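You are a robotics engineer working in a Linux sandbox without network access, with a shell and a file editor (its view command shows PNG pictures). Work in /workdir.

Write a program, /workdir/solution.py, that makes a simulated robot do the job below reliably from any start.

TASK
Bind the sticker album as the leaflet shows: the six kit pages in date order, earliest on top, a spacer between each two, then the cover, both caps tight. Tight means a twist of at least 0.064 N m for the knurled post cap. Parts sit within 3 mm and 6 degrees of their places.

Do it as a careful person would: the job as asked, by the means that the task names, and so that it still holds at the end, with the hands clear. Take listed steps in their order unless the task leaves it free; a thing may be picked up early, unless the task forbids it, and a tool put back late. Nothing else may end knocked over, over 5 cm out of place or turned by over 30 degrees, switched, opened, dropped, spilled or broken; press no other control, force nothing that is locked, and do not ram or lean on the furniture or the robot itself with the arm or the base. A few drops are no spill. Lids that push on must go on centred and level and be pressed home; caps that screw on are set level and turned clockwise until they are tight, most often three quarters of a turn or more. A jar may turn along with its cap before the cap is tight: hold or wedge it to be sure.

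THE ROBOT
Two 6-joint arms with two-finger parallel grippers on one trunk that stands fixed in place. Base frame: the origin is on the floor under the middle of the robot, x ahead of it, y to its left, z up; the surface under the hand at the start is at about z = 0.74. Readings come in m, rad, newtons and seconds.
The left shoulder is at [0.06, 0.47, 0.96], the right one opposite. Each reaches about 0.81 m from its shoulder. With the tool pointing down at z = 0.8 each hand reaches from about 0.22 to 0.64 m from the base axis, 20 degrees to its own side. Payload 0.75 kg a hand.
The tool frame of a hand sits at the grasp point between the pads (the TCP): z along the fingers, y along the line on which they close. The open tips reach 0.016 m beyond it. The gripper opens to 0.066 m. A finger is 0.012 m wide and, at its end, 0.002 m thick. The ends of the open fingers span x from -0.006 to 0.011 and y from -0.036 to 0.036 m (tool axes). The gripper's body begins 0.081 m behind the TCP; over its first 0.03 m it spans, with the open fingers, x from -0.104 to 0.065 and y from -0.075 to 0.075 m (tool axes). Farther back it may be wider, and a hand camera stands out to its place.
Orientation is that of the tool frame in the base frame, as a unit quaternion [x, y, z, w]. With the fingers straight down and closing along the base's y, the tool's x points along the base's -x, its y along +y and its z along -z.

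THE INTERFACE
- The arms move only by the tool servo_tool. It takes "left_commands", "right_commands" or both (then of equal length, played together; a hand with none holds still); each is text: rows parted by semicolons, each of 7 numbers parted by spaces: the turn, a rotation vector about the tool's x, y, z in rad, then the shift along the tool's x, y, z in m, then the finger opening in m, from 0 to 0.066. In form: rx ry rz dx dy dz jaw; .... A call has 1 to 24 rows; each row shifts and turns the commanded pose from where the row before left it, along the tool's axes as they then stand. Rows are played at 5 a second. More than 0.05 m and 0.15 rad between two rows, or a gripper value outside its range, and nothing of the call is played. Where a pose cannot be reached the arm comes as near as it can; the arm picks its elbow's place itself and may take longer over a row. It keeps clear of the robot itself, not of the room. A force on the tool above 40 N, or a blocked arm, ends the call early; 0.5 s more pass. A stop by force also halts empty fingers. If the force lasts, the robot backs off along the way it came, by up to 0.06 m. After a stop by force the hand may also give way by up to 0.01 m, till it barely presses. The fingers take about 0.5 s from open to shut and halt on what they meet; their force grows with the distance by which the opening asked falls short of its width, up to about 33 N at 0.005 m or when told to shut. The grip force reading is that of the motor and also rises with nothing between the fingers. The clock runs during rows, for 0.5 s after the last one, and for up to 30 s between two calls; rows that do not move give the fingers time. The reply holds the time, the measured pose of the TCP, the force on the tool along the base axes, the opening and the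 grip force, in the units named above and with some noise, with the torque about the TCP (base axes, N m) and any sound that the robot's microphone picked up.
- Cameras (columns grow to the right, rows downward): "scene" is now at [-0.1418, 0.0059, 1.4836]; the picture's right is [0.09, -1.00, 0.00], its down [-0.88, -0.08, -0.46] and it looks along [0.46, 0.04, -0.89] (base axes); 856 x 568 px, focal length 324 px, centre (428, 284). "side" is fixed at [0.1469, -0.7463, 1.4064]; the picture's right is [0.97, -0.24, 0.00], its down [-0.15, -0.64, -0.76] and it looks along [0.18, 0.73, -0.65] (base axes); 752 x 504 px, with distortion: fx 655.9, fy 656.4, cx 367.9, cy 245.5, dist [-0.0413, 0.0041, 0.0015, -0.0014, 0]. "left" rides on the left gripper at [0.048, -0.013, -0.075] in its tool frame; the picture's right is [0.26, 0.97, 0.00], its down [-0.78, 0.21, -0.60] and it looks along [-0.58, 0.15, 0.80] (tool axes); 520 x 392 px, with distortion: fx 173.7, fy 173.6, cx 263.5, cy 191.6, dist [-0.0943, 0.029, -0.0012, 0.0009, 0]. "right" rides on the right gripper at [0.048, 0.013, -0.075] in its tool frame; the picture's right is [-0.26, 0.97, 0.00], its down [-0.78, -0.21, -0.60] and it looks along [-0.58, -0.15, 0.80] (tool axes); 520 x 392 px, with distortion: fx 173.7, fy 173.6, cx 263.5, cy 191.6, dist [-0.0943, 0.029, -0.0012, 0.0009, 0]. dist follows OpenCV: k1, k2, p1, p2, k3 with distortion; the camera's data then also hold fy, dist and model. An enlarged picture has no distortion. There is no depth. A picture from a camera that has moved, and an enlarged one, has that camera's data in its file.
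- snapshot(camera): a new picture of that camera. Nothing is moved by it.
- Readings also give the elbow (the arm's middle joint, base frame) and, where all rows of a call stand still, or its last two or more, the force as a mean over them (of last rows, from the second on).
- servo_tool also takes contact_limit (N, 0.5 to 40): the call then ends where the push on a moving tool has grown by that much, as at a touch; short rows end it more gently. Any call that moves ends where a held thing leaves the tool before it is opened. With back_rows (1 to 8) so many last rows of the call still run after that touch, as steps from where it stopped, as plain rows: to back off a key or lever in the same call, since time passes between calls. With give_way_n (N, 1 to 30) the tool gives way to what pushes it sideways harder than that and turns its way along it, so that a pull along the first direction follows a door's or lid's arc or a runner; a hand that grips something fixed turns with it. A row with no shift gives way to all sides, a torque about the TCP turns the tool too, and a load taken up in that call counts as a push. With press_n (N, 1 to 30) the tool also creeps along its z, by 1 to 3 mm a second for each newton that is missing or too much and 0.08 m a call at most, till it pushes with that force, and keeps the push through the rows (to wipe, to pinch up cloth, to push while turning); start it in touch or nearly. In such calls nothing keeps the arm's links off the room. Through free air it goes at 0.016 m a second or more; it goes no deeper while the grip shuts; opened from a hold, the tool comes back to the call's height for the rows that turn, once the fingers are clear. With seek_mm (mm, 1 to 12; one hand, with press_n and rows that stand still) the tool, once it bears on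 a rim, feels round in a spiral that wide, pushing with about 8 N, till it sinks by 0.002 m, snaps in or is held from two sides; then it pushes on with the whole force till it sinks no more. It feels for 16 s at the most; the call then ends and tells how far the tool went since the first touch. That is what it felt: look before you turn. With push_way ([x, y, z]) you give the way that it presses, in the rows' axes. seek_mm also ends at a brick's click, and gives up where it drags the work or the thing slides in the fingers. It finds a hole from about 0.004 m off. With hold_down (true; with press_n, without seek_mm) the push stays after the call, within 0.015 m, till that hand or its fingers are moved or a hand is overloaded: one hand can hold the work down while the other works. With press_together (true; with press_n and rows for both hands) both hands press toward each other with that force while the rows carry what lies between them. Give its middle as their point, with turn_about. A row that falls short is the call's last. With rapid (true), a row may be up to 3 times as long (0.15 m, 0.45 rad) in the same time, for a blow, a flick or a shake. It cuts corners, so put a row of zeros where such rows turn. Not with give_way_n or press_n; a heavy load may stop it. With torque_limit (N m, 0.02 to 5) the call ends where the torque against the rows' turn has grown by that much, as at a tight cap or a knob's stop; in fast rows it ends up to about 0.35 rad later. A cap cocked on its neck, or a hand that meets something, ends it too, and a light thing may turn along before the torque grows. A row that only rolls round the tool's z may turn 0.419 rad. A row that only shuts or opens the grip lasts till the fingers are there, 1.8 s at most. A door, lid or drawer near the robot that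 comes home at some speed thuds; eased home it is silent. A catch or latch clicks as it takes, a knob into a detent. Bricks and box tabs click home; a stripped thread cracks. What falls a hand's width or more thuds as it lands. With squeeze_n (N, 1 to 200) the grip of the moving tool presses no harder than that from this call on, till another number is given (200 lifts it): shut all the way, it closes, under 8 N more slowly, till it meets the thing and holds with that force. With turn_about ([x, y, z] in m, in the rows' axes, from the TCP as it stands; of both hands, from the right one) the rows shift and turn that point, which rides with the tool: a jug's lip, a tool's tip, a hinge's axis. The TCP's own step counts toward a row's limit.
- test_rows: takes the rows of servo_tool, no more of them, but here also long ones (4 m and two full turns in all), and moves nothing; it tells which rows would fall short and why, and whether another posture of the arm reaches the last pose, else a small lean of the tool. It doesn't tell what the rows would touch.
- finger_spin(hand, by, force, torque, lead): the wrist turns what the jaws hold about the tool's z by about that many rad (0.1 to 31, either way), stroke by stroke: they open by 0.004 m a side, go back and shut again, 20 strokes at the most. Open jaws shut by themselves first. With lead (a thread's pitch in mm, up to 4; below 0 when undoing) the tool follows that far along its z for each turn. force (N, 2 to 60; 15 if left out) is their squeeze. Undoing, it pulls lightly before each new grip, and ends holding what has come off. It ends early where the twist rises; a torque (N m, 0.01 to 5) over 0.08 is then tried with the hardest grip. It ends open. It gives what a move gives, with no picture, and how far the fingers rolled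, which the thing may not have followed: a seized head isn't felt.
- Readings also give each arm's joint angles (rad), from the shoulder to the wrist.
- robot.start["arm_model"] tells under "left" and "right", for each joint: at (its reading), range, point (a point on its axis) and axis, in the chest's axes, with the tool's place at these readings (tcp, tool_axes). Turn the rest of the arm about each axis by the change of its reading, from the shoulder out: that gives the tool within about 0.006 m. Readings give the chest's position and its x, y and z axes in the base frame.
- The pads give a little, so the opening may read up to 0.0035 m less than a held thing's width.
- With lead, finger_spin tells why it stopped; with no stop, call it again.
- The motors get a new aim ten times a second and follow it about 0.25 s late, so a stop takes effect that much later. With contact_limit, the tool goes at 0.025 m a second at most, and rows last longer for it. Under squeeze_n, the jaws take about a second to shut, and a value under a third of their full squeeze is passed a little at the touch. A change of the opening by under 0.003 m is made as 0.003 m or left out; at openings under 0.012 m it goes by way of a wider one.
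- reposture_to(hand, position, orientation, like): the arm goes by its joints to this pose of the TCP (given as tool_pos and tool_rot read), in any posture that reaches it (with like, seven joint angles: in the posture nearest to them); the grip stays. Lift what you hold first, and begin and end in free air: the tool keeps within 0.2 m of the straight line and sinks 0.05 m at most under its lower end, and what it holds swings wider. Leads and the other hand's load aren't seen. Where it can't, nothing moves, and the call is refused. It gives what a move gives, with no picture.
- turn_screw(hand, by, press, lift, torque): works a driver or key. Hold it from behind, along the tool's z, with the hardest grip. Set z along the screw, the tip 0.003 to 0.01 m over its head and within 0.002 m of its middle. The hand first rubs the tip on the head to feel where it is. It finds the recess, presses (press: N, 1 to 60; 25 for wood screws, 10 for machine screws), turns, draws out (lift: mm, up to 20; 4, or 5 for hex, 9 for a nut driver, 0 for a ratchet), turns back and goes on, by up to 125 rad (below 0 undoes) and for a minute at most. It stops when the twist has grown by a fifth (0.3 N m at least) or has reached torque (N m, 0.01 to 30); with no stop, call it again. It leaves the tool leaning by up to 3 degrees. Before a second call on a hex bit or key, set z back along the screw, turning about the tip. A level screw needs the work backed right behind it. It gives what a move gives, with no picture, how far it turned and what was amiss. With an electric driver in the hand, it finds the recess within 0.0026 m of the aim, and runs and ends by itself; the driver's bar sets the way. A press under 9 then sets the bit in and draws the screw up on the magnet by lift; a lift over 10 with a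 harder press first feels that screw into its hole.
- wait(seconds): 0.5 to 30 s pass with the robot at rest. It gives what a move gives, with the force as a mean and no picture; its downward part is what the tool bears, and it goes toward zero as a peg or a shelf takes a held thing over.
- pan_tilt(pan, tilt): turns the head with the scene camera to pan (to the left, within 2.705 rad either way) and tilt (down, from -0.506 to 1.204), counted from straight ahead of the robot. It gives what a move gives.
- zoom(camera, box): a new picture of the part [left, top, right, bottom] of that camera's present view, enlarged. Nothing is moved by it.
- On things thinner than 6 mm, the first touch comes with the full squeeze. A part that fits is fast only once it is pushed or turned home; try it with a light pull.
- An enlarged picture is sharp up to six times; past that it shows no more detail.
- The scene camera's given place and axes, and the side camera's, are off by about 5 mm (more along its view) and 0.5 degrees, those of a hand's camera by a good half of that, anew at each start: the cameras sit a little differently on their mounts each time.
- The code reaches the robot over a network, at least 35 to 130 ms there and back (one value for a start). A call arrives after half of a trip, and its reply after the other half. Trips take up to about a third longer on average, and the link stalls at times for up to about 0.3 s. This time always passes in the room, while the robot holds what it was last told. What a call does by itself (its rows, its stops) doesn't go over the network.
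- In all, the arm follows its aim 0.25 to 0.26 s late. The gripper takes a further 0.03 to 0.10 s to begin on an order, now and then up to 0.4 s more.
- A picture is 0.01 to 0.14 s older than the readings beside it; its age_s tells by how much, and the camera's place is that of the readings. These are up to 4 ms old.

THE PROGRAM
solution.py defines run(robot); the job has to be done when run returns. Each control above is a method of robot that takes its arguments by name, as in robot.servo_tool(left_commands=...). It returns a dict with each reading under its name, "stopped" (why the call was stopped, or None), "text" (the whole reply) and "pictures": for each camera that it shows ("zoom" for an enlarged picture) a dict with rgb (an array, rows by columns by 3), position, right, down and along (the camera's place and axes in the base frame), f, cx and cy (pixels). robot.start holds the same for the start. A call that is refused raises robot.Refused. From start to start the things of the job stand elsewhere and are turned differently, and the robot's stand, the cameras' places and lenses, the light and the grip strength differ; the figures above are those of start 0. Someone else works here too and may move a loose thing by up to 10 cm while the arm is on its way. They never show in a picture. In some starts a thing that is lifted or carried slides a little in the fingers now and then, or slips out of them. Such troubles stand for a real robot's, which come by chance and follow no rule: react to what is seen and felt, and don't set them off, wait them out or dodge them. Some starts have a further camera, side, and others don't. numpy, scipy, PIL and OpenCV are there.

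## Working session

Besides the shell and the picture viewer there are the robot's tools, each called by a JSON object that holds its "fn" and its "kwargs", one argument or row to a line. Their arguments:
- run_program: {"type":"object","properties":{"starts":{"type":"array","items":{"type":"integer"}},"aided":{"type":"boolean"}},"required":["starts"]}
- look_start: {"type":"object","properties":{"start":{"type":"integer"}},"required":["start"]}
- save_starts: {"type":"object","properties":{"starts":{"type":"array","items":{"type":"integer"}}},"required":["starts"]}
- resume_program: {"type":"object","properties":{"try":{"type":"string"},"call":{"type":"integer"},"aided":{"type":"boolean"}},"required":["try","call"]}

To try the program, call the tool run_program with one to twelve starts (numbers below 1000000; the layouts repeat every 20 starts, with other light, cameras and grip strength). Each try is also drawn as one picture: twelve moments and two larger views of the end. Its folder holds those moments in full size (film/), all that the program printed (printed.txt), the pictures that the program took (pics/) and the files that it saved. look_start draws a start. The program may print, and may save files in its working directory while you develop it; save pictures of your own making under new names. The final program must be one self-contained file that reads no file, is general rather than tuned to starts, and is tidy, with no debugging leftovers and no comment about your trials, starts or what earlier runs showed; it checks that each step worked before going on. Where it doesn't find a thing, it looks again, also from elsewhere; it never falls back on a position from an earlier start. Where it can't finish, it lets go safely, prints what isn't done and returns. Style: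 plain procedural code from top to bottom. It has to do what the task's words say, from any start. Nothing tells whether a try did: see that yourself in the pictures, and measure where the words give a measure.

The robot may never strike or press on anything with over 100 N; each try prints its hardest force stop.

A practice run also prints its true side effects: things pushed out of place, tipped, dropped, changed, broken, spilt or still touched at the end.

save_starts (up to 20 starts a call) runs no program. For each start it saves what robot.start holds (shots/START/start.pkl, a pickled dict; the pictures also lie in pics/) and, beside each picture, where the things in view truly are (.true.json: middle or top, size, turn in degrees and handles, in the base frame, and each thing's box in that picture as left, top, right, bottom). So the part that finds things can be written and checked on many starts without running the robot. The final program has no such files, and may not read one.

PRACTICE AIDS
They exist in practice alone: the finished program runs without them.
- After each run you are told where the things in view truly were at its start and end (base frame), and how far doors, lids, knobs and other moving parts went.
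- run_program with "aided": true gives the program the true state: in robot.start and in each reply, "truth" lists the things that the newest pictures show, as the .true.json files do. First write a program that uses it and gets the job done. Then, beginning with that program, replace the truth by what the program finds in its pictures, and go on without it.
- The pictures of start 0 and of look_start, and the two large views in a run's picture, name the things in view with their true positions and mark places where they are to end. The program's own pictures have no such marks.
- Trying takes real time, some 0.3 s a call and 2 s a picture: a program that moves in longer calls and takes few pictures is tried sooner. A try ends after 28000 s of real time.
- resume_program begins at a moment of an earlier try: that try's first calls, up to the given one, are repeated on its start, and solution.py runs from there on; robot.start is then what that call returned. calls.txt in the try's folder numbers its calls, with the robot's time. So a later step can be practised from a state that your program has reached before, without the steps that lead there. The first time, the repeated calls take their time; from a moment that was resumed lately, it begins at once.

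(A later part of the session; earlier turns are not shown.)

{"fn": "run_program", "kwargs": {
  "starts": [3100,3101,3102,3103,3108,3110,3114,3115,3118,3104],
  "aided": true
}}

```text
start 3100: the program ran to its end; ended at 190 s after 106 calls; force stops 0; side effects: none; picture: runs/044_start3100/film.png
truly, at the start (base frame, m): green winter kit page middle [0.441, 0.2, 0.759], turned -90.0 degrees; spacer strip middle [0.29, 0.28, 0.758], turned -90.0 degrees; purple moon kit page middle [0.441, -0.24, 0.759], turned -90.0 degrees; spacer strip middle [0.29, 0.19, 0.758], turned -90.0 degrees; orange pumpkin kit page middle [0.441, 0.024, 0.759], turned -90.0 degrees; spacer strip middle [0.29, 0.1, 0.758], turned -90.0 degrees; brown acorn kit page middle [0.441, 0.288, 0.759], turned -90.0 degrees; spacer strip middle [0.29, -0.23, 0.758], turned -90.0 degrees; blue school kit page middle [0.441, -0.328, 0.759], turned -90.0 degrees; spacer strip middle [0.29, -0.32, 0.758], turned -90.0 degrees; red apple kit page middle [0.441, 0.112, 0.759], turned -90.0 degrees; album front cover middle [0.447, -0.152, 0.757], turned -90.0 degrees; knurled post cap middle [0.285, -0.029, 0.756], turned 90.0 degrees; knurled post cap middle [0.285, -0.099, 0.756], turned 90.0 degrees; album board middle [0.39, -0.02, 0.748], turned -90.0 degrees; album back cover middle [0.44, -0.064, 0.769], turned -90.0 degrees
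truly, at the end (base frame, m): green winter kit page middle [0.441, 0.2, 0.759], turned -90.0 degrees; spacer strip middle [0.29, 0.28, 0.758], turned -90.0 degrees; purple moon kit page middle [0.441, -0.24, 0.759], turned -90.0 degrees; spacer strip middle [0.29, 0.19, 0.758], turned -90.0 degrees; orange pumpkin kit page middle [0.441, 0.024, 0.759], turned -90.0 degrees; spacer strip middle [0.29, 0.1, 0.758], turned -90.0 degrees; brown acorn kit page middle [0.441, 0.288, 0.759], turned -90.0 degrees; spacer strip middle [0.306, -0.212, 0.754], turned -89.0 degrees; blue school kit page middle [0.441, -0.328, 0.759], turned -90.0 degrees; spacer strip middle [0.29, -0.32, 0.758], turned -90.0 degrees; red apple kit page middle [0.441, 0.112, 0.759], turned -90.0 degrees; album front cover middle [0.447, -0.152, 0.757], turned -90.0 degrees; knurled post cap middle [0.285, -0.029, 0.756], turned 90.0 degrees; knurled post cap middle [0.285, -0.099, 0.756], turned 90.0 degrees
30 ! dropping spacer 3 0.15
104 ! FAILED 0 the spacer is not at its place on the posts and does not lie about either

start 3101: the program ran to its end; ended at 294 s after 192 calls; force stops 0; side effects: none; picture: runs/044_start3101/film.png
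truly, at the start (base frame, m): green winter kit page middle [0.441, 0.15, 0.759], turned -90.0 degrees; spacer strip middle [0.29, 0.23, 0.758], turned -90.0 degrees; purple moon kit page middle [0.441, -0.29, 0.759], turned -90.0 degrees; spacer strip middle [0.29, 0.14, 0.758], turned -90.0 degrees; orange pumpkin kit page middle [0.441, -0.026, 0.759], turned -90.0 degrees; spacer strip middle [0.29, 0.05, 0.758], turned -90.0 degrees; brown acorn kit page middle [0.441, 0.238, 0.759], turned -90.0 degrees; spacer strip middle [0.29, -0.28, 0.758], turned -90.0 degrees; blue school kit page middle [0.441, -0.378, 0.759], turned -90.0 degrees; spacer strip middle [0.29, -0.37, 0.758], turned -90.0 degrees; red apple kit page middle [0.441, 0.062, 0.759], turned -90.0 degrees; album front cover middle [0.447, -0.202, 0.757], turned -90.0 degrees; knurled post cap middle [0.285, -0.079, 0.756], turned 90.0 degrees; knurled post cap middle [0.285, -0.149, 0.756], turned 90.0 degrees; album board middle [0.39, -0.07, 0.748], turned -90.0 degrees; album back cover middle [0.44, -0.114, 0.769], turned -90.0 degrees
truly, at the end (base frame, m): green winter kit page middle [0.441, 0.15, 0.759], turned -90.0 degrees; spacer strip middle [0.29, 0.23, 0.758], turned -90.0 degrees; purple moon kit page middle [0.441, -0.29, 0.759], turned -90.0 degrees; spacer strip middle [0.29, 0.14, 0.758], turned -90.0 degrees; orange pumpkin kit page middle [0.441, -0.026, 0.759], turned -90.0 degrees; spacer strip middle [0.519, -0.114, 0.756], turned -91.0 degrees; brown acorn kit page middle [0.441, 0.238, 0.759], turned -90.0 degrees; spacer strip middle [0.519, -0.114, 0.753], turned -89.0 degrees; blue school kit page middle [0.441, -0.378, 0.759], turned -90.0 degrees; spacer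 strip middle [0.29, -0.37, 0.758], turned -90.0 degrees; red apple kit page middle [0.441, 0.062, 0.759], turned -90.0 degrees; album front cover middle [0.447, -0.202, 0.757], turned -90.0 degrees; knurled post cap middle [0.285, -0.079, 0.756], turned 90.0 degrees; knurled post cap middle [0.285, -0.149, 0.756], turned 90.0 degrees
30 ! dropping spacer 2 0.25
53 right arm stopped: stopped in row 3 (right hand): the held thing left the tool; the commanded pose is now the measured one
96 ! recovered 0
109 ! dropping spacer 1 0.43
192 ! recovered 1

start 3102: the program ran to its end; ended at 411 s after 267 calls; force stops 0; side effects: none; picture: runs/044_start3102/film.png
truly, at the start (base frame, m): green winter kit page middle [0.491, 0.3, 0.759], turned -90.0 degrees; spacer strip middle [0.34, 0.38, 0.758], turned -90.0 degrees; purple moon kit page middle [0.491, -0.14, 0.759], turned -90.0 degrees; spacer strip middle [0.34, 0.29, 0.758], turned -90.0 degrees; orange pumpkin kit page middle [0.491, 0.124, 0.759], turned -90.0 degrees; spacer strip middle [0.34, 0.2, 0.758], turned -90.0 degrees; brown acorn kit page middle [0.491, 0.388, 0.759], turned -90.0 degrees; spacer strip middle [0.34, -0.13, 0.758], turned -90.0 degrees; blue school kit page middle [0.491, -0.228, 0.759], turned -90.0 degrees; spacer strip middle [0.34, -0.22, 0.758], turned -90.0 degrees; red apple kit page middle [0.491, 0.212, 0.759], turned -90.0 degrees; album front cover middle [0.497, -0.052, 0.757], turned -90.0 degrees; knurled post cap middle [0.335, 0.071, 0.756], turned 90.0 degrees; knurled post cap middle [0.335, 0.015, 0.756], turned -111.0 degrees; album board middle [0.44, 0.08, 0.748], turned -90.0 degrees; album back cover middle [0.49, 0.036,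 0.769], turned -90.0 degrees
truly, at the end (base frame, m): green winter kit page middle [0.491, 0.3, 0.759], turned -90.0 degrees; spacer strip middle [0.34, 0.38, 0.758], turned -90.0 degrees; purple moon kit page middle [0.491, -0.14, 0.759], turned -90.0 degrees; spacer strip middle [0.34, 0.29, 0.758], turned -90.0 degrees; orange pumpkin kit page middle [0.474, 0.048, 0.756], turned -78.0 degrees; spacer strip middle [0.569, 0.036, 0.756], turned -90.0 degrees; brown acorn kit page middle [0.491, 0.388, 0.759], turned -90.0 degrees; spacer strip middle [0.34, -0.13, 0.758], turned -90.0 degrees; blue school kit page middle [0.491, -0.228, 0.759], turned -90.0 degrees; spacer strip middle [0.34, -0.22, 0.758], turned -90.0 degrees; red apple kit page middle [0.491, 0.212, 0.759], turned -90.0 degrees; album front cover middle [0.497, -0.052, 0.757], turned -90.0 degrees; knurled post cap middle [0.335, 0.071, 0.756], turned 90.0 degrees; knurled post cap middle [0.335, 0.015, 0.756], turned -111.0 degrees
35 ! dropping spacer 3 0.64
264 ! FAILED 0 the spacer is not at its place on the posts and does not lie about either

start 3103: the program ran to its end; ended at 202 s after 142 calls; force stops 0; side effects: none; picture: runs/044_start3103/film.png
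truly, at the start (base frame, m): green winter kit page middle [0.441, 0.3, 0.759], turned -90.0 degrees; spacer strip middle [0.29, 0.38, 0.758], turned -90.0 degrees; purple moon kit page middle [0.441, -0.14, 0.759], turned -90.0 degrees; spacer strip middle [0.29, 0.29, 0.758], turned -90.0 degrees; orange pumpkin kit page middle [0.441, 0.124, 0.759], turned -90.0 degrees; spacer strip middle [0.29, 0.2, 0.758], turned -90.0 degrees; brown acorn kit page middle [0.441, 0.388, 0.759], turned -90.0 degrees; spacer strip middle [0.29, -0.13, 0.758], turned -90.0 degrees; blue school kit page middle [0.441, -0.228, 0.759], turned -90.0 degrees; spacer strip middle [0.29, -0.22, 0.758], turned -90.0 degrees; red apple kit page middle [0.441, 0.212, 0.759], turned -90.0 degrees; album front cover middle [0.447, -0.052, 0.757], turned -90.0 degrees; knurled post cap middle [0.285, 0.071, 0.756], turned 90.0 degrees; knurled post cap middle [0.285, 0.001, 0.756], turned 90.0 degrees; album back cover middle [0.44, 0.036, 0.769], turned -90.0 degrees; album board middle [0.39, 0.08, 0.748], turned -90.0 degrees
truly, at the end (base frame, m): green winter kit page middle [0.441, 0.3, 0.759], turned -90.0 degrees; spacer strip middle [0.29, 0.38, 0.758], turned -90.0 degrees; purple moon kit page middle [0.441, -0.14, 0.759], turned -90.0 degrees; spacer strip middle [0.519, 0.037, 0.756], turned -90.0 degrees; orange pumpkin kit page middle [0.44, 0.125, 0.759], turned -91.0 degrees; spacer strip middle [0.519, 0.036, 0.753], turned -91.0 degrees; brown acorn kit page middle [0.441, 0.388, 0.759], turned -90.0 degrees; spacer strip middle [0.29, -0.13, 0.758], turned -90.0 degrees; blue school kit page middle [0.441, -0.228, 0.759], turned -90.0 degrees; spacer strip middle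 [0.29, -0.22, 0.758], turned -90.0 degrees; red apple kit page middle [0.441, 0.212, 0.759], turned -87.0 degrees; album front cover middle [0.447, -0.052, 0.757], turned -90.0 degrees; knurled post cap middle [0.285, 0.071, 0.756], turned 90.0 degrees; knurled post cap middle [0.285, 0.001, 0.756], turned 90.0 degrees
31 ! dropping spacer 2 0.54
78 ! recovered 0
96 ! dropping spacer 1 0.45
142 ! recovered 1

start 3108: the program ran to its end; ended at 220 s after 145 calls; force stops 0; side effects: none; picture: runs/044_start3108/film.png
truly, at the start (base frame, m): green winter kit page middle [0.491, 0.2, 0.759], turned -90.0 degrees; spacer strip middle [0.34, 0.28, 0.758], turned -90.0 degrees; purple moon kit page middle [0.491, -0.24, 0.759], turned -90.0 degrees; spacer strip middle [0.34, 0.19, 0.758], turned -90.0 degrees; orange pumpkin kit page middle [0.491, 0.024, 0.759], turned -90.0 degrees; spacer strip middle [0.34, 0.1, 0.758], turned -90.0 degrees; brown acorn kit page middle [0.491, 0.288, 0.759], turned -90.0 degrees; spacer strip middle [0.34, -0.23, 0.758], turned -90.0 degrees; blue school kit page middle [0.491, -0.328, 0.759], turned -90.0 degrees; spacer strip middle [0.34, -0.32, 0.758], turned -90.0 degrees; red apple kit page middle [0.491, 0.112, 0.759], turned -90.0 degrees; album front cover middle [0.497, -0.152, 0.757], turned -90.0 degrees; knurled post cap middle [0.335, -0.029, 0.756], turned 90.0 degrees; knurled post cap middle [0.335, -0.099, 0.756], turned 90.0 degrees; album board middle [0.44, -0.02, 0.748], turned -90.0 degrees; album back cover middle [0.49, -0.064, 0.769], turned -90.0 degrees
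truly, at the end (base frame, m): green winter kit page middle [0.491, 0.2, 0.759], turned -90.0 degrees; spacer strip middle [0.34, 0.28, 0.758], turned -90.0 degrees; purple moon kit page middle [0.491, -0.24, 0.759], turned -90.0 degrees; spacer strip middle [0.34, 0.19, 0.758], turned -90.0 degrees; orange pumpkin kit page middle [0.491, 0.024, 0.759], turned -90.0 degrees; spacer strip middle [0.568, -0.064, 0.753], turned -91.0 degrees; brown acorn kit page middle [0.491, 0.288, 0.759], turned -90.0 degrees; spacer strip middle [0.34, -0.23, 0.758], turned -90.0 degrees; blue school kit page middle [0.491, -0.328, 0.759], turned -90.0 degrees; spacer strip middle [0.34, -0.32, 0.758], turned -90.0 degrees; red apple kit page middle [0.491, 0.112, 0.759], turned -90.0 degrees; album front cover middle [0.497, -0.152, 0.757], turned -90.0 degrees; knurled post cap middle [0.335, -0.029, 0.756], turned 90.0 degrees; knurled post cap middle [0.335, -0.099, 0.756], turned 90.0 degrees
31 ! dropping spacer 0 0.28
145 ! recovered 0

start 3110: the program ran to its end; ended at 242 s after 162 calls; force stops 0; side effects: none; picture: runs/044_start3110/film.png
truly, at the start (base frame, m): green winter kit page middle [0.491, 0.15, 0.759], turned -90.0 degrees; spacer strip middle [0.34, 0.23, 0.758], turned -90.0 degrees; purple moon kit page middle [0.491, -0.29, 0.759], turned -90.0 degrees; spacer strip middle [0.34, 0.14, 0.758], turned -90.0 degrees; orange pumpkin kit page middle [0.491, -0.026, 0.759], turned -90.0 degrees; spacer strip middle [0.34, 0.05, 0.758], turned -90.0 degrees; brown acorn kit page middle [0.491, 0.238, 0.759], turned -90.0 degrees; spacer strip middle [0.34, -0.28, 0.758], turned -90.0 degrees; blue school kit page middle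 [0.491, -0.378, 0.759], turned -90.0 degrees; spacer strip middle [0.34, -0.37, 0.758], turned -90.0 degrees; red apple kit page middle [0.491, 0.062, 0.759], turned -90.0 degrees; album front cover middle [0.497, -0.202, 0.757], turned -90.0 degrees; knurled post cap middle [0.353, -0.085, 0.756], turned -48.0 degrees; knurled post cap middle [0.335, -0.149, 0.756], turned 90.0 degrees; album board middle [0.44, -0.07, 0.748], turned -90.0 degrees; album back cover middle [0.49, -0.114, 0.769], turned -90.0 degrees
truly, at the end (base frame, m): green winter kit page middle [0.491, 0.15, 0.759], turned -90.0 degrees; spacer strip middle [0.34, 0.23, 0.758], turned -90.0 degrees; purple moon kit page middle [0.491, -0.29, 0.759], turned -90.0 degrees; spacer strip middle [0.34, 0.14, 0.758], turned -90.0 degrees; orange pumpkin kit page middle [0.491, -0.026, 0.759], turned -90.0 degrees; spacer strip middle [0.569, -0.114, 0.753], turned -90.0 degrees; brown acorn kit page middle [0.491, 0.238, 0.759], turned -90.0 degrees; spacer strip middle [0.568, -0.114, 0.756], turned -89.0 degrees; blue school kit page middle [0.491, -0.378, 0.759], turned -90.0 degrees; spacer strip middle [0.34, -0.37, 0.758], turned -90.0 degrees; red apple kit page middle [0.491, 0.062, 0.759], turned -90.0 degrees; album front cover middle [0.497, -0.202, 0.757], turned -90.0 degrees; knurled post cap middle [0.353, -0.085, 0.756], turned -48.0 degrees; knurled post cap middle [0.335, -0.149, 0.756], turned 90.0 degrees
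35 ! dropping spacer 0 0.30
91 ! recovered 0
109 ! dropping spacer 4 0.17
162 ! recovered 1

start 3114: the program ran to its end; ended at 234 s after 164 calls; force stops 0; side effects: none; picture: runs/044_start3114/film.png
truly, at the start (base frame, m): green winter kit page middle [0.491, 0.25, 0.759], turned -90.0 degrees; spacer strip middle [0.34, 0.33, 0.758], turned -90.0 degrees; purple moon kit page middle [0.491, -0.19, 0.759], turned -90.0 degrees; spacer strip middle [0.34, 0.24, 0.758], turned -90.0 degrees; orange pumpkin kit page middle [0.491, 0.074, 0.759], turned -90.0 degrees; spacer strip middle [0.34, 0.15, 0.758], turned -90.0 degrees; brown acorn kit page middle [0.491, 0.338, 0.759], turned -90.0 degrees; spacer strip middle [0.34, -0.18, 0.758], turned -90.0 degrees; blue school kit page middle [0.491, -0.278, 0.759], turned -90.0 degrees; spacer strip middle [0.34, -0.27, 0.758], turned -90.0 degrees; red apple kit page middle [0.491, 0.162, 0.759], turned -90.0 degrees; album front cover middle [0.497, -0.102, 0.757], turned -90.0 degrees; knurled post cap middle [0.364, 0.012, 0.756], turned -49.0 degrees; knurled post cap middle [0.349, -0.05, 0.756], turned -134.0 degrees; album board middle [0.44, 0.03, 0.748], turned -90.0 degrees; album back cover middle [0.49, -0.014, 0.769], turned -90.0 degrees
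truly, at the end (base frame, m): green winter kit page middle [0.491, 0.25, 0.759], turned -90.0 degrees; spacer strip middle [0.34, 0.33, 0.758], turned -90.0 degrees; purple moon kit page middle [0.491, -0.19, 0.759], turned -90.0 degrees; spacer strip middle [0.34, 0.24, 0.758], turned -90.0 degrees; orange pumpkin kit page middle [0.491, 0.074, 0.759], turned -90.0 degrees; spacer strip middle [0.34, 0.15, 0.758], turned -90.0 degrees; brown acorn kit page middle [0.491, 0.338, 0.759], turned -90.0 degrees; spacer strip middle [0.34, -0.18, 0.758], turned -90.0 degrees; blue school kit page middle [0.491, -0.278, 0.759], turned -90.0 degrees; spacer strip middle [0.569, -0.015, 0.753], turned -90.0 degrees; red apple kit page middle [0.491, 0.162, 0.759], turned -90.0 degrees; album front cover middle [0.497, -0.102, 0.757], turned -90.0 degrees; knurled post cap middle [0.364, 0.012, 0.756], turned -49.0 degrees; knurled post cap middle [0.349, -0.05, 0.756], turned -134.0 degrees
60 ! dropping spacer 0 0.18
164 ! recovered 0

start 3115: the program ran to its end; ended at 280 s after 188 calls; force stops 0; side effects: none; picture: runs/044_start3115/film.png
truly, at the start (base frame, m): green winter kit page middle [0.541, 0.15, 0.759], turned -90.0 degrees; spacer strip middle [0.39, 0.23, 0.758], turned -90.0 degrees; purple moon kit page middle [0.541, -0.29, 0.759], turned -90.0 degrees; spacer strip middle [0.39, 0.14, 0.758], turned -90.0 degrees; orange pumpkin kit page middle [0.541, -0.026, 0.759], turned -90.0 degrees; spacer strip middle [0.39, 0.05, 0.758], turned -90.0 degrees; brown acorn kit page middle [0.541, 0.238, 0.759], turned -90.0 degrees; spacer strip middle [0.39, -0.28, 0.758], turned -90.0 degrees; blue school kit page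 middle [0.541, -0.378, 0.759], turned -90.0 degrees; spacer strip middle [0.39, -0.37, 0.758], turned -90.0 degrees; red apple kit page middle [0.541, 0.062, 0.759], turned -90.0 degrees; album front cover middle [0.547, -0.202, 0.757], turned -90.0 degrees; knurled post cap middle [0.399, -0.094, 0.756], turned -103.0 degrees; knurled post cap middle [0.385, -0.149, 0.756], turned 90.0 degrees; album board middle [0.49, -0.07, 0.748], turned -90.0 degrees; album back cover middle [0.54, -0.114, 0.769], turned -90.0 degrees
truly, at the end (base frame, m): green winter kit page middle [0.541, 0.15, 0.759], turned -90.0 degrees; spacer strip middle [0.619, -0.115, 0.756], turned -89.0 degrees; purple moon kit page middle [0.541, -0.29, 0.759], turned -90.0 degrees; spacer strip middle [0.39, 0.14, 0.758], turned -90.0 degrees; orange pumpkin kit page middle [0.541, -0.026, 0.759], turned -90.0 degrees; spacer strip middle [0.619, -0.115, 0.753], turned -89.0 degrees; brown acorn kit page middle [0.541, 0.238, 0.759], turned -90.0 degrees; spacer strip middle [0.39, -0.28, 0.758], turned -90.0 degrees; blue school kit page middle [0.541, -0.378, 0.759], turned -90.0 degrees; spacer strip middle [0.39, -0.37, 0.758], turned -90.0 degrees; red apple kit page middle [0.541, 0.062, 0.759], turned -90.0 degrees; album front cover middle [0.547, -0.202, 0.757], turned -90.0 degrees; knurled post cap middle [0.399, -0.094, 0.756], turned -104.0 degrees; knurled post cap middle [0.385, -0.149, 0.756], turned 90.0 degrees
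30 ! dropping spacer 3 0.39
85 ! recovered 0
134 ! dropping spacer 0 0.31
188 ! recovered 1

start 3118: the program ran to its end; ended at 91 s after 32 calls; force stops 0; side effects: none; picture: runs/044_start3118/film.png
truly, at the start (base frame, m): green winter kit page middle [0.541, 0.3, 0.759], turned -90.0 degrees; spacer strip middle [0.39, 0.38, 0.758], turned -90.0 degrees; purple moon kit page middle [0.541, -0.14, 0.759], turned -90.0 degrees; spacer strip middle [0.39, 0.29, 0.758], turned -90.0 degrees; orange pumpkin kit page middle [0.541, 0.124, 0.759], turned -90.0 degrees; spacer strip middle [0.39, 0.2, 0.758], turned -90.0 degrees; brown acorn kit page middle [0.541, 0.388, 0.759], turned -90.0 degrees; spacer strip middle [0.39, -0.13, 0.758], turned -90.0 degrees; blue school kit page middle [0.541, -0.228, 0.759], turned -90.0 degrees; spacer strip middle [0.39, -0.22, 0.758], turned -90.0 degrees; red apple kit page middle [0.541, 0.212, 0.759], turned -90.0 degrees; album front cover middle [0.547, -0.052, 0.757], turned -90.0 degrees; knurled post cap middle [0.385, 0.071, 0.756], turned 90.0 degrees; knurled post cap middle [0.385, 0.001, 0.756], turned 90.0 degrees; album board middle [0.49, 0.08, 0.748], turned -90.0 degrees; album back cover middle [0.54, 0.036, 0.769], turned -90.0 degrees
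truly, at the end (base frame, m): green winter kit page middle [0.541, 0.3, 0.759], turned -90.0 degrees; spacer strip middle [0.39, 0.38, 0.758], turned -90.0 degrees; purple moon kit page middle [0.541, -0.14, 0.759], turned -90.0 degrees; spacer strip middle [0.39, 0.29, 0.758], turned -90.0 degrees; orange pumpkin kit page middle [0.541, 0.124, 0.759], turned -90.0 degrees; spacer strip middle [0.39, 0.2, 0.758], turned -90.0 degrees; brown acorn kit page middle [0.541, 0.388, 0.759], turned -90.0 degrees; spacer strip middle [0.39, -0.13, 0.758], turned -90.0 degrees; blue school kit page middle [0.541, -0.228, 0.759], turned -90.0 degrees; spacer strip middle [0.39, -0.22, 0.758], turned -90.0 degrees; red apple kit page middle [0.541, 0.212, 0.759], turned -90.0 degrees; album front cover middle [0.547, -0.052, 0.757], turned -90.0 degrees; knurled post cap middle [0.385, 0.071, 0.756], turned 90.0 degrees; knurled post cap middle [0.385, 0.001, 0.756], turned 90.0 degrees
32 ! FAILED 0 the spacer could not be put on the posts

start 3104: the program ran to its end; ended at 222 s after 155 calls; force stops 0; side effects: none; picture: runs/044_start3104/film.png
truly, at the start (base frame, m): green winter kit page middle [0.441, 0.2, 0.759], turned -90.0 degrees; spacer strip middle [0.29, 0.28, 0.758], turned -90.0 degrees; purple moon kit page middle [0.441, -0.24, 0.759], turned -90.0 degrees; spacer strip middle [0.29, 0.19, 0.758], turned -90.0 degrees; orange pumpkin kit page middle [0.441, 0.024, 0.759], turned -90.0 degrees; spacer strip middle [0.29, 0.1, 0.758], turned -90.0 degrees; brown acorn kit page middle [0.441, 0.288, 0.759], turned -90.0 degrees; spacer strip middle [0.29, -0.23, 0.758], turned -90.0 degrees; blue school kit page middle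 [0.441, -0.328, 0.759], turned -90.0 degrees; spacer strip middle [0.29, -0.32, 0.758], turned -90.0 degrees; red apple kit page middle [0.441, 0.112, 0.759], turned -90.0 degrees; album front cover middle [0.447, -0.152, 0.757], turned -90.0 degrees; knurled post cap middle [0.285, -0.029, 0.756], turned 90.0 degrees; knurled post cap middle [0.285, -0.099, 0.756], turned 90.0 degrees; album back cover middle [0.44, -0.064, 0.769], turned -90.0 degrees; album board middle [0.39, -0.02, 0.748], turned -90.0 degrees
truly, at the end (base frame, m): green winter kit page middle [0.441, 0.2, 0.759], turned -90.0 degrees; spacer strip middle [0.29, 0.28, 0.758], turned -90.0 degrees; purple moon kit page middle [0.441, -0.24, 0.759], turned -90.0 degrees; spacer strip middle [0.29, 0.19, 0.758], turned -90.0 degrees; orange pumpkin kit page middle [0.441, 0.024, 0.759], turned -90.0 degrees; spacer strip middle [0.519, -0.065, 0.756], turned -90.0 degrees; brown acorn kit page middle [0.441, 0.288, 0.759], turned -90.0 degrees; spacer strip middle [0.519, -0.065, 0.753], turned -90.0 degrees; blue school kit page middle [0.441, -0.328, 0.759], turned -90.0 degrees; spacer strip middle [0.29, -0.32, 0.758], turned -90.0 degrees; red apple kit page middle [0.441, 0.112, 0.759], turned -90.0 degrees; album front cover middle [0.447, -0.152, 0.757], turned -90.0 degrees; knurled post cap middle [0.285, -0.029, 0.756], turned 90.0 degrees; knurled post cap middle [0.285, -0.099, 0.756], turned 90.0 degrees
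35 ! dropping spacer 2 0.11
81 ! recovered 0
95 ! dropping spacer 2 0.27
155 ! recovered 1
```

```bash
cd /workdir; cat runs/044_start3118/debug.txt | head -120; cat runs/044_start3118/printed.txt; wc -l dev/*.py | tail -40
```

```text
   6 left tips 17 [ 1.38 -0.79 14.01] [-0.02  0.    0.29]
  12 right tips 18 [ 0.71  0.71 18.43] [-0.13  0.02 -0.07]
  16 cap score 0.5650558
  16 cap score 0.5501859
  16   parts cover [ 129. -132.    8.] [0. 0. 0.]; spacer 0 [-100. -210.    8.] [-0. -0.  0.]; spacer 1 [-100. -300.    8.] [-0. -0.  0.]; spacer 2 [-100.  120.    8.] [ 0. -0.  0.]; spacer 3 [-100.  210.    8.] [ 0. -0.  0.]; spacer 4 [-100.  300.    8.] [ 0. -0.  0.]; orange [129.  44.   8.] [-0.  0. -0.]; blue [ 129. -308.    8.] [0. 0. 0.]; red [129. 132.   8.] [-0.  0.  0.]; brown [129. 308.   8.] [-0. -0.  0.]; purple [ 129. -220.    8.] [0. 0. 0.]; green [129. 220.   8.] [-0.  0.  0.]; cap 0 [-104.  -79.    0.] [0. 0. 0.]; cap 1 [-104.   -9.    0.] [0. 0. 0.]
  16 Trying again: the spacer 0 lies out of reach
  22 cap score 0.57620823
  22 cap score 0.54646844
  22   parts cover [ 129. -132.    8.] [0. 0. 0.]; spacer 0 [-100.  120.    8.] [ 0. -0.  0.]; spacer 1 [-100. -300.    8.] [-0. -0.  0.]; spacer 2 [-100. -210.    8.] [-0. -0.  0.]; spacer 3 [-100.  210.    8.] [ 0. -0.  0.]; spacer 4 [-100.  300.    8.] [ 0. -0.  0.]; orange [129.  44.   8.] [-0.  0. -0.]; blue [ 129. -308.    8.] [0. 0. 0.]; red [129. 132.   8.] [-0.  0.  0.]; brown [129. 308.   8.] [-0. -0.  0.]; purple [ 129. -220.    8.] [0. 0. 0.]; green [129. 220.   8.] [-0.  0.  0.]; cap 0 [-104.  -79.    0.] [0. 0. 0.]; cap 1 [-104.   -9.    0.] [0. 0. 0.]
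  22 Trying again: the spacer 0 lies out of reach
  24 cap score 0.57249075
  24 cap score 0.54646844
  24   parts cover [ 129. -132.    8.] [0. 0. 0.]; spacer 0 [-100.  120.    8.] [ 0. -0.  0.]; spacer 1 [-100. -300.    8.] [-0. -0.  0.]; spacer 2 [-100. -210.    8.] [-0. -0.  0.]; spacer 3 [-100.  210.    8.] [ 0. -0.  0.]; spacer 4 [-100.  300.    8.] [ 0. -0.  0.]; orange [129.  44.   8.] [-0.  0. -0.]; blue [ 129. -308.    8.] [0. 0. 0.]; red [129. 132.   8.] [-0.  0.  0.]; brown [129. 308.   8.] [-0. -0.  0.]; purple [ 129. -220.    8.] [0. 0. 0.]; green [129. 220.   8.] [-0.  0.  0.]; cap 0 [-104.  -79.    0.] [0. 0. 0.]; cap 1 [-104.   -9.    0.] [0. 0. 0.]
  24 Trying again: the spacer 0 lies out of reach
  26 cap score 0.57992566
  26 cap score 0.5539034
  26   parts cover [ 129. -132.    8.] [0. 0. 0.]; spacer 0 [-100.  120.    8.] [ 0. -0.  0.]; spacer 1 [-100. -210.    8.] [-0. -0.  0.]; spacer 2 [-100. -300.    8.] [-0. -0.  0.]; spacer 3 [-100.  210.    8.] [ 0. -0.  0.]; spacer 4 [-100.  300.    8.] [ 0. -0.  0.]; orange [129.  44.   8.] [-0.  0. -0.]; blue [ 129. -308.    8.] [0. 0. 0.]; red [129. 132.   8.] [-0.  0.  0.]; brown [129. 308.   8.] [-0. -0.  0.]; purple [ 129. -220.    8.] [0. 0. 0.]; green [129. 220.   8.] [-0.  0.  0.]; cap 0 [-104.  -79.    0.] [0. 0. 0.]; cap 1 [-104.   -9.    0.] [0. 0. 0.]
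  26 Trying again: the spacer 0 lies out of reach
  28 cap score 0.57620823
  28 cap score 0.54646844
  28   parts cover [ 129. -132.    8.] [0. 0. 0.]; spacer 0 [-100.  120.    8.] [ 0. -0.  0.]; spacer 1 [-100. -300.    8.] [-0. -0.  0.]; spacer 2 [-100. -210.    8.] [-0. -0.  0.]; spacer 3 [-100.  210.    8.] [ 0. -0.  0.]; spacer 4 [-100.  300.    8.] [ 0. -0.  0.]; orange [129.  44.   8.] [-0.  0. -0.]; blue [ 129. -308.    8.] [0. 0. 0.]; red [129. 132.   8.] [-0.  0.  0.]; brown [129. 308.   8.] [-0. -0.  0.]; purple [ 129. -220.    8.] [0. 0. 0.]; green [129. 220.   8.] [-0.  0.  0.]; cap 0 [-104.  -79.    0.] [0. 0. 0.]; cap 1 [-104.   -9.    0.] [0. 0. 0.]
  28 Trying again: the spacer 0 lies out of reach
  30 cap score 0.56877327
  30 cap score 0.54646844
  30   parts cover [ 129. -132.    8.] [0. 0. 0.]; spacer 0 [-100.  120.    8.] [ 0. -0.  0.]; spacer 1 [-100. -300.    8.] [-0. -0.  0.]; spacer 2 [-100. -210.    8.] [-0. -0.  0.]; spacer 3 [-100.  210.    8.] [ 0. -0.  0.]; spacer 4 [-100.  300.    8.] [ 0. -0.  0.]; orange [129.  44.   8.] [-0.  0. -0.]; blue [ 129. -308.    8.] [0. 0. 0.]; red [129. 132.   8.] [-0.  0.  0.]; brown [129. 308.   8.] [-0. -0.  0.]; purple [ 129. -220.    8.] [0. 0. 0.]; green [129. 220.   8.] [-0.  0.  0.]; cap 0 [-104.  -79.    0.] [0. 0. 0.]; cap 1 [-104.   -9.    0.] [0. 0. 0.]
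  30 Trying again: the spacer 0 lies out of reach
  32 cap score 0.56877327
  32 cap score 0.5501859
  32   parts cover [ 129. -132.    8.] [0. 0. 0.]; spacer 0 [-100.  120.    8.] [ 0. -0.  0.]; spacer 1 [-100. -300.    8.] [-0. -0.  0.]; spacer 2 [-100. -210.    8.] [-0. -0.  0.]; spacer 3 [-100.  210.    8.] [ 0. -0.  0.]; spacer 4 [-100.  300.    8.] [ 0. -0.  0.]; orange [129.  44.   8.] [-0.  0. -0.]; blue [ 129. -308.    8.] [0. 0. 0.]; red [129. 132.   8.] [-0.  0.  0.]; brown [129. 308.   8.] [-0. -0.  0.]; purple [ 129. -220.    8.] [0. 0. 0.]; green [129. 220.   8.] [-0.  0.  0.]; cap 0 [-104.  -79.    0.] [0. 0. 0.]; cap 1 [-104.   -9.    0.] [0. 0. 0.]
  32 ! FAILED 0 the spacer could not be put on the posts
END sim 30 real 27932 ! FAILED 0 the spacer could not be put on the posts
    50 dev/exp13.py
    19 dev/exp14.py
    25 dev/exp15.py
     9 dev/exp16.py
    64 dev/exp17.py
    27 dev/exp18.py
    20 dev/exp19.py
    30 dev/exp2.py
     9 dev/exp20.py
    55 dev/exp21.py
    27 dev/exp3.py
    16 dev/exp4.py
    88 dev/exp5.py
    38 dev/exp6.py
    37 dev/exp7.py
    48 dev/exp8.py
    50 dev/exp9.py
   152 dev/f_plan.py
    56 dev/fit0.py
   320 dev/g_stack.py
   168 dev/h_caps.py
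    25 dev/kin.py
    25 dev/lagtrace.py
    44 dev/logwrap.py
    86 dev/main.py
    14 dev/moved.py
    15 dev/o1.py
    35 dev/o2.py
     5 dev/pic.py
    24 dev/plan_test.py
    18 dev/relook.py
    55 dev/replay.py
    18 dev/resurvey.py
    13 dev/slide.py
    20 dev/state.py
    20 dev/sum.py
    15 dev/sum2.py
     7 dev/tr.py
    41 dev/util.py
  3582 total
```

```bash
cd /workdir; cat dev/f_plan.py; cat dev/exp21.py
```

```text
# ---------------------------------------------------------------- what each arm can reach

GRIPPER = np.array([[x, y, z] for x in np.linspace(-0.104, 0.065, 9) for y in np.linspace(-0.075, 0.075, 7)
                    for z in (-0.097, -0.127)] + [[x, 0, z] for x in (-0.04, 0.04) for z in (-0.16, -0.2, -0.24)])
GRIP_PLACES = {"spacer": (0, -3), "crosswise": (0, -8, 8), "page": (-70, -85, -100, -115), "cover": (-65, -80, -95, -110)}


def strain(job, arm, tips, exact=False):
    """For each of a stack of poses: zero if easy, growing toward the limits of reach and room, infinite beyond.

    An arm that is nearly stretched moves unevenly, which counts for more where the work has to be exact.
    """
    wrist = (tips @ inv(arm["tips"]) @ (0, 0, -0.1997, 1))[:, :3] - arm["error"][12:15] - arm["points"][1]
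    distance = np.linalg.norm(wrist, axis=1)
    ahead = wrist * (1, 1, 0) / np.hypot(*wrist[:, :2].T)[:, None]
    forearm_slope = np.arccos(np.minimum(distance / 0.6058, 1)) - np.arcsin(wrist[:, 2] / distance)
    wrist_bend = np.arctan2(-tips[:, 2, 2], (tips[:, :3, 2] * ahead).sum(1)) - forearm_slope
    wrist_roll = abs(np.arctan2((tips[:, :3, 1] * ahead).sum(1), np.cross(ahead, tips[:, :3, 1])[:, 2]))
    points = GRIPPER @ np.swapaxes(tips[:, :3, :3], 1, 2) + tips[:, None, :3, 3]
    x, y, z = np.moveaxis(apply(inv(job["back"]), points), -1, 0)
    album = max([T[2, 3] - MAT_Z for T in job["bound"].values()], default=0)
    board = z - np.where(inside(OUTLINE["back"], x / MM, y / MM, 10), album, 0.006)
    platform = np.maximum(points[..., 0] - 0.18, points[..., 2] - 0.835)
    leaflet = 0.87 * (0.066 + 0.565 * z - x)
    room = np.minimum(board, np.minimum(platform, leaflet)).min(1)
    cost = (np.maximum(distance - 0.56, 0) / 0.02) ** 2 + (np.maximum(0.03 - room, 0) / 0.015) ** 2
    cost += (np.maximum(28 * DEG - wrist_bend, 0) / (8 * DEG)) ** 2 + 0.25 * wrist_roll ** 2
    cost += (np.maximum(distance - (0.572 if exact else 0.584), 0) / (0.006 if exact else 0.003)) ** 2
    turned = (tips[:, 1, 1] < -0.1) | (wrist_roll > 158 * DEG)
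    return np.where((distance < WRIST_REACH) & (room > 0.008) & (wrist_bend > 8 * DEG) & ~turned, cost, np.inf)


def cap_grip(pitch):
    """The fingertips' pose on a cap: the pads' middle on its axis, the tips clear of what it stands on."""
    return pose((0, 0, 0.0095 + 0.002 * np.sin(pitch)), leaning(0, pitch)) @ pose((0, 0, 0.0055))


def grips(name):
    """Ways to take a part: the fingertips' poses in its frame, and how awkward each is."""
    if kind_of(name) == "cap":
        pitches = np.arange(0, 49, 3)
        return np.array([cap_grip(pitch * DEG) for pitch in pitches]), (pitches / 20) ** 2
    places = GRIP_PLACES[kind_of(name)]
    choices = [(x, pitch) for x in places for pitch in range(0, 49, 3)]
    return (np.array([pose((x * MM, 0, 0), leaning(0, pitch * DEG)) for x, pitch in choices]),
            np.array([((pitch - 10) / 15) ** 2 + ((x - places[0]) / (4 if places[0] == 0 else 30)) ** 2 for x, pitch in choices]))


def grip_strain(job, arm, T, poses, exact=False):
    return np.maximum(strain(job, arm, T @ poses, exact), strain(job, arm, raised(T, 0.035) @ poses, exact))


def floor_under(job, name, T, poses, margin=2):
    """For each grip on a part at T, the height of the highest thing on which the open fingers would come down."""
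    side = OUTLINE[kind_of(name)][3]
    pads = np.array([[x, way * (side + y), 0] for x in (-10, -2, 6) for y in (1, 5, 9) for way in (-1, 1)]) * MM
    points = apply(T, poses[:, None, :3, 3] * (1, 0, 0) + pads)
    floor = np.full(len(poses), MAT_Z)
    for other, U in lying(job) + fixtures(job):
        if not name.endswith(other):
            outline, local = OUTLINE[kind_of(other)], apply(inv(U), points)
            top = apply(U, local * (1, 1, 0) + (0, 0, outline[4] * MM))[..., 2]
            floor = np.maximum(floor, (top * inside(outline, local[..., 0] / MM, local[..., 1] / MM, margin)).max(1))
    return floor


def cramping(job, name, T, poses, margin=2):
    """For each grip: much if something is in the fingers' way, some if they can't get below a thin part or stand at two heights."""
    room = apply(T, poses[:, :3, 3] * (1, 0, 0))[:, 2] - floor_under(job, name, T, poses, margin)
    lean = np.maximum(np.arccos(-poses[:, 2, 2]) - 30 * DEG, 0) / (3 * DEG)
    uneven = min(abs(T[2, 1]) * OUTLINE[kind_of(name)][3] / 0.7, 6)
    return 40.0 * (room < -0.002) + (lean ** 2 * (room < 0.003) + uneven ** 2) * (kind_of(name) != "cap")


def faces(name, T):
    """The poses that stand for the same placing of a part."""
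    if kind_of(name) == "cap":
        return [flat(*T[:3, 3], yaw * DEG) for yaw in sorted(range(-90, 91, 15), key=abs)]
    return sorted([T, T @ flat(0, 0, 0, np.pi)], key=lambda U: -U[0, 0]) if kind_of(name) in ("spacer", "crosswise") else [T]


def resting_places(job, names):
    """Where such a part can wait for another grip: (cost, pose, the part that lies there now), on a riser or on the mat."""
    kind = kind_of(names[0])
    x0, x1, y0, y1, _ = OUTLINE[kind]
    outline = np.array([[x, y, 0] for x in np.linspace(x0, x1, 2 + (x1 - x0) // 10) for y in np.linspace(y0, y1, 7)]) * MM
    middle = flat(-(x0 + x1) / 2 * MM, 0, 0)
    spots = np.array([job["board"] @ flat(x, y, 0, yaw * DEG) @ middle for x in np.arange(-0.151, -0.04, 0.004)
                      for y in np.arange(-0.2, 0.2, 0.01) for yaw in (0, -20, 20, -45, 45, -80, 80, -90, 90)])
    others = [thing for thing in lying(job) if [thing[0]] != names]
    points = outline @ np.swapaxes(spots[:, :3, :3], 1, 2) + spots[:, None, :3, 3]
    spots = spots[~(covered(points, 0.005, others + job["risers"]) | (points[..., 0] < 0.195)).any(1)]
    places = [(11, T, None) for T in spots[::1 + len(spots) // 300]]
    for first, T in job["risers"]:
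        if kind_of(first) == kind:
            for yaw in range(-60, 61, 10) if kind == "spacer" else (0,):
                place = faces(first, T)[0] @ flat(0, 0, 0, yaw * DEG)
                there = [thing[0] for thing in others if covered(apply(place, outline), 0.005, [thing]).any()]
                if len(there) < 2:
                    places.append((7 + abs(yaw) / 40, place, (there or [None])[0]))
    return places


def strays(job, names):
    """Those of these parts that are spacers and lie on no riser."""
    return [name for name in names if kind_of(name) == "spacer" and not on_riser(job["parts"][name])]


def ways_to_take(job, name, T):
    """(name, which arm, the part's pose, what each grip costs) for each arm and each side from which it may come."""
    poses, awkward = grips(name)
    return [(name, k, U, awkward + grip_strain(job, arm, U, poses) + cramping(job, name, U, poses) + 8 * arm["misses"]["take"])
            for U in faces(name, T) for k, arm in enumerate(job["arms"])]


def crosswise_moves(job, name, places):
    """Ways to take a spacer by its long edges to one of these free places, each a (cost, pose)."""
    name, quarter, T = "crosswise " + name, flat(0, 0, 0, np.pi / 2), job["parts"][name]
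    starts = ways_to_take(job, name, T @ quarter)
    return [(onward + cost + there, name, k, U, target) for onward, place in sorted(places, key=lambda place: place[0])[:25]
            for _, j, target, there in ways_to_take(job, name, place @ quarter) for _, k, U, cost in starts if j == k]


def plan_carry(job, names, goal):
    """Choose among these parts, the arms and the grips: (name, arm, its pose, grip, where to, whether that is the goal).

    A part that no arm can bring straight to its goal goes first to a place from which one can.
    """
    poses, awkward = grips(names[0])
    arms = job["arms"]
    starts = [way for name in names for way in ways_to_take(job, name, job["parts"][name])]
    goals = [min(faces(names[0], goal), key=lambda U: (awkward + grip_strain(job, arm, U, poses, True)).min()) for arm in arms]
    ends = [grip_strain(job, arm, U, poses, True) + 4 * arm["misses"]["thread"] for arm, U in zip(arms, goals)]
    options = [(cost + ends[k], name, k, T, goals[k]) for name, k, T, cost in starts]
    if min(option[0].min() for option in options) > 7 + 9 * (kind_of(names[0]) == "cap"):
        free = []
        for detour, place, owner in resting_places(job, names):
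            tight = cramping(job, owner or (names[0] if len(names) == 1 else kind_of(names[0])), place, poses, 6)
            there = [grip_strain(job, arm, place, poses) + tight for arm in arms]
            onward = detour + min((awkward + a + b).min() for a, b in zip(there, ends))
            options += [(onward + cost + there[k], name, k, T, place) for name, k, T, cost in starts if owner in (None, name)]
            free += [(onward + 4, place)] * (owner is None)
        if strays(job, names):
            options += crosswise_moves(job, names[0], free)
    cost, name, k, T, target = min(options, key=lambda option: option[0].min())
    if cost.min() == np.inf:
        raise Setback("the %s lies out of reach" % names[0])
    grip = grips(name)[0][cost.argmin()]
    print("PLAN", name, arms[k]["name"], "cost %.1f" % cost.min(), "x %.0f pitch %.0f" % (grip[0, 3] / MM, np.arccos(-grip[2, 2]) / DEG), "direct yaws %.0f %.0f d %.0f" % (yaw_of(T) / DEG, yaw_of(target) / DEG, 1000 * np.linalg.norm((at_height(target, MAT_Z + 0.036) @ grip @ inv(arms[k]["tips"]) @ (0, 0, -0.1997, 1))[:3] - arms[k]["error"][12:15] - arms[k]["points"][1])) if target is goals[k] else ((inv(job["board"]) @ target)[:3, 3].round(3), round(yaw_of(target) / DEG)))  #dbg
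    return name, arms[k], T, grip, target, target is goals[k]


class _Jaw:
    def __init__(s, k): s.k = k
    def __float__(s):
        s.k -= 1
        return 0.0 if s.k >= 0 else OPEN


_thread, _todo = thread, []


def thread(job, arm, posts):
    if not _todo:
        return _thread(job, arm, posts)
    share, dx, dy, dyaw = _todo.pop()
    over = at_height(posts, CARRY_Z + 0.004)
    here = at_height(held_pose(arm), over[2, 3])
    move(job, arm, here @ inv(arm["grip"]))
    there = nudged(here, min(share + 0.2, 0.85) * gap(over, here) + np.array([dx, dy, 0, 0, 0, dyaw]))
    path = line(arm, [there @ inv(arm["grip"])], 0.03)
    arm["jaw"] = _Jaw(max(len(path) - 3, 0))
    print("! dropping", arm["held"], "%.2f" % share)
    try:
        follow(job, arm, path)
    finally:
        set_jaw(job, arm, OPEN)
        set_jaw(job, arm, 0.0)
    return False


def run(robot):
    import pickle
    job = {"robot": robot, "arms": [make_arm(robot.start, name) for name in ("left", "right")],
           "bound": {}, "parts": {}, "risers": [], "wide": {}}
    rng = np.random.default_rng(int(robot.start["pictures"]["scene"]["rgb"].sum()) + SEED)
    for arm in job["arms"]:
        park(job, arm)
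        find_fingertips(job, arm)
    views = find_board(job)
    job["parts"] = find_parts(job, views, job["scene"])
    import time
    t0 = time.time()
    for k in range(DROPS):
        if time.time() - t0 > 400:
            break
        _todo.append((rng.uniform(0.1, 0.65), rng.uniform(-0.02, 0), rng.uniform(-0.015, 0.015), rng.uniform(-0.2, 0.2)))
        try:
            bind(job, "spacer", raised(job["back"], 0.003 * (k + 1)))
            print("! recovered", k)
        except (Unfinished, Setback, robot.Refused) as trouble:
            print("! FAILED", k, trouble)
            break
    clear_hands(job)
    pickle.dump({k: v for k, v in job.items() if k != "robot"}, open("job.pkl", "wb"))
```

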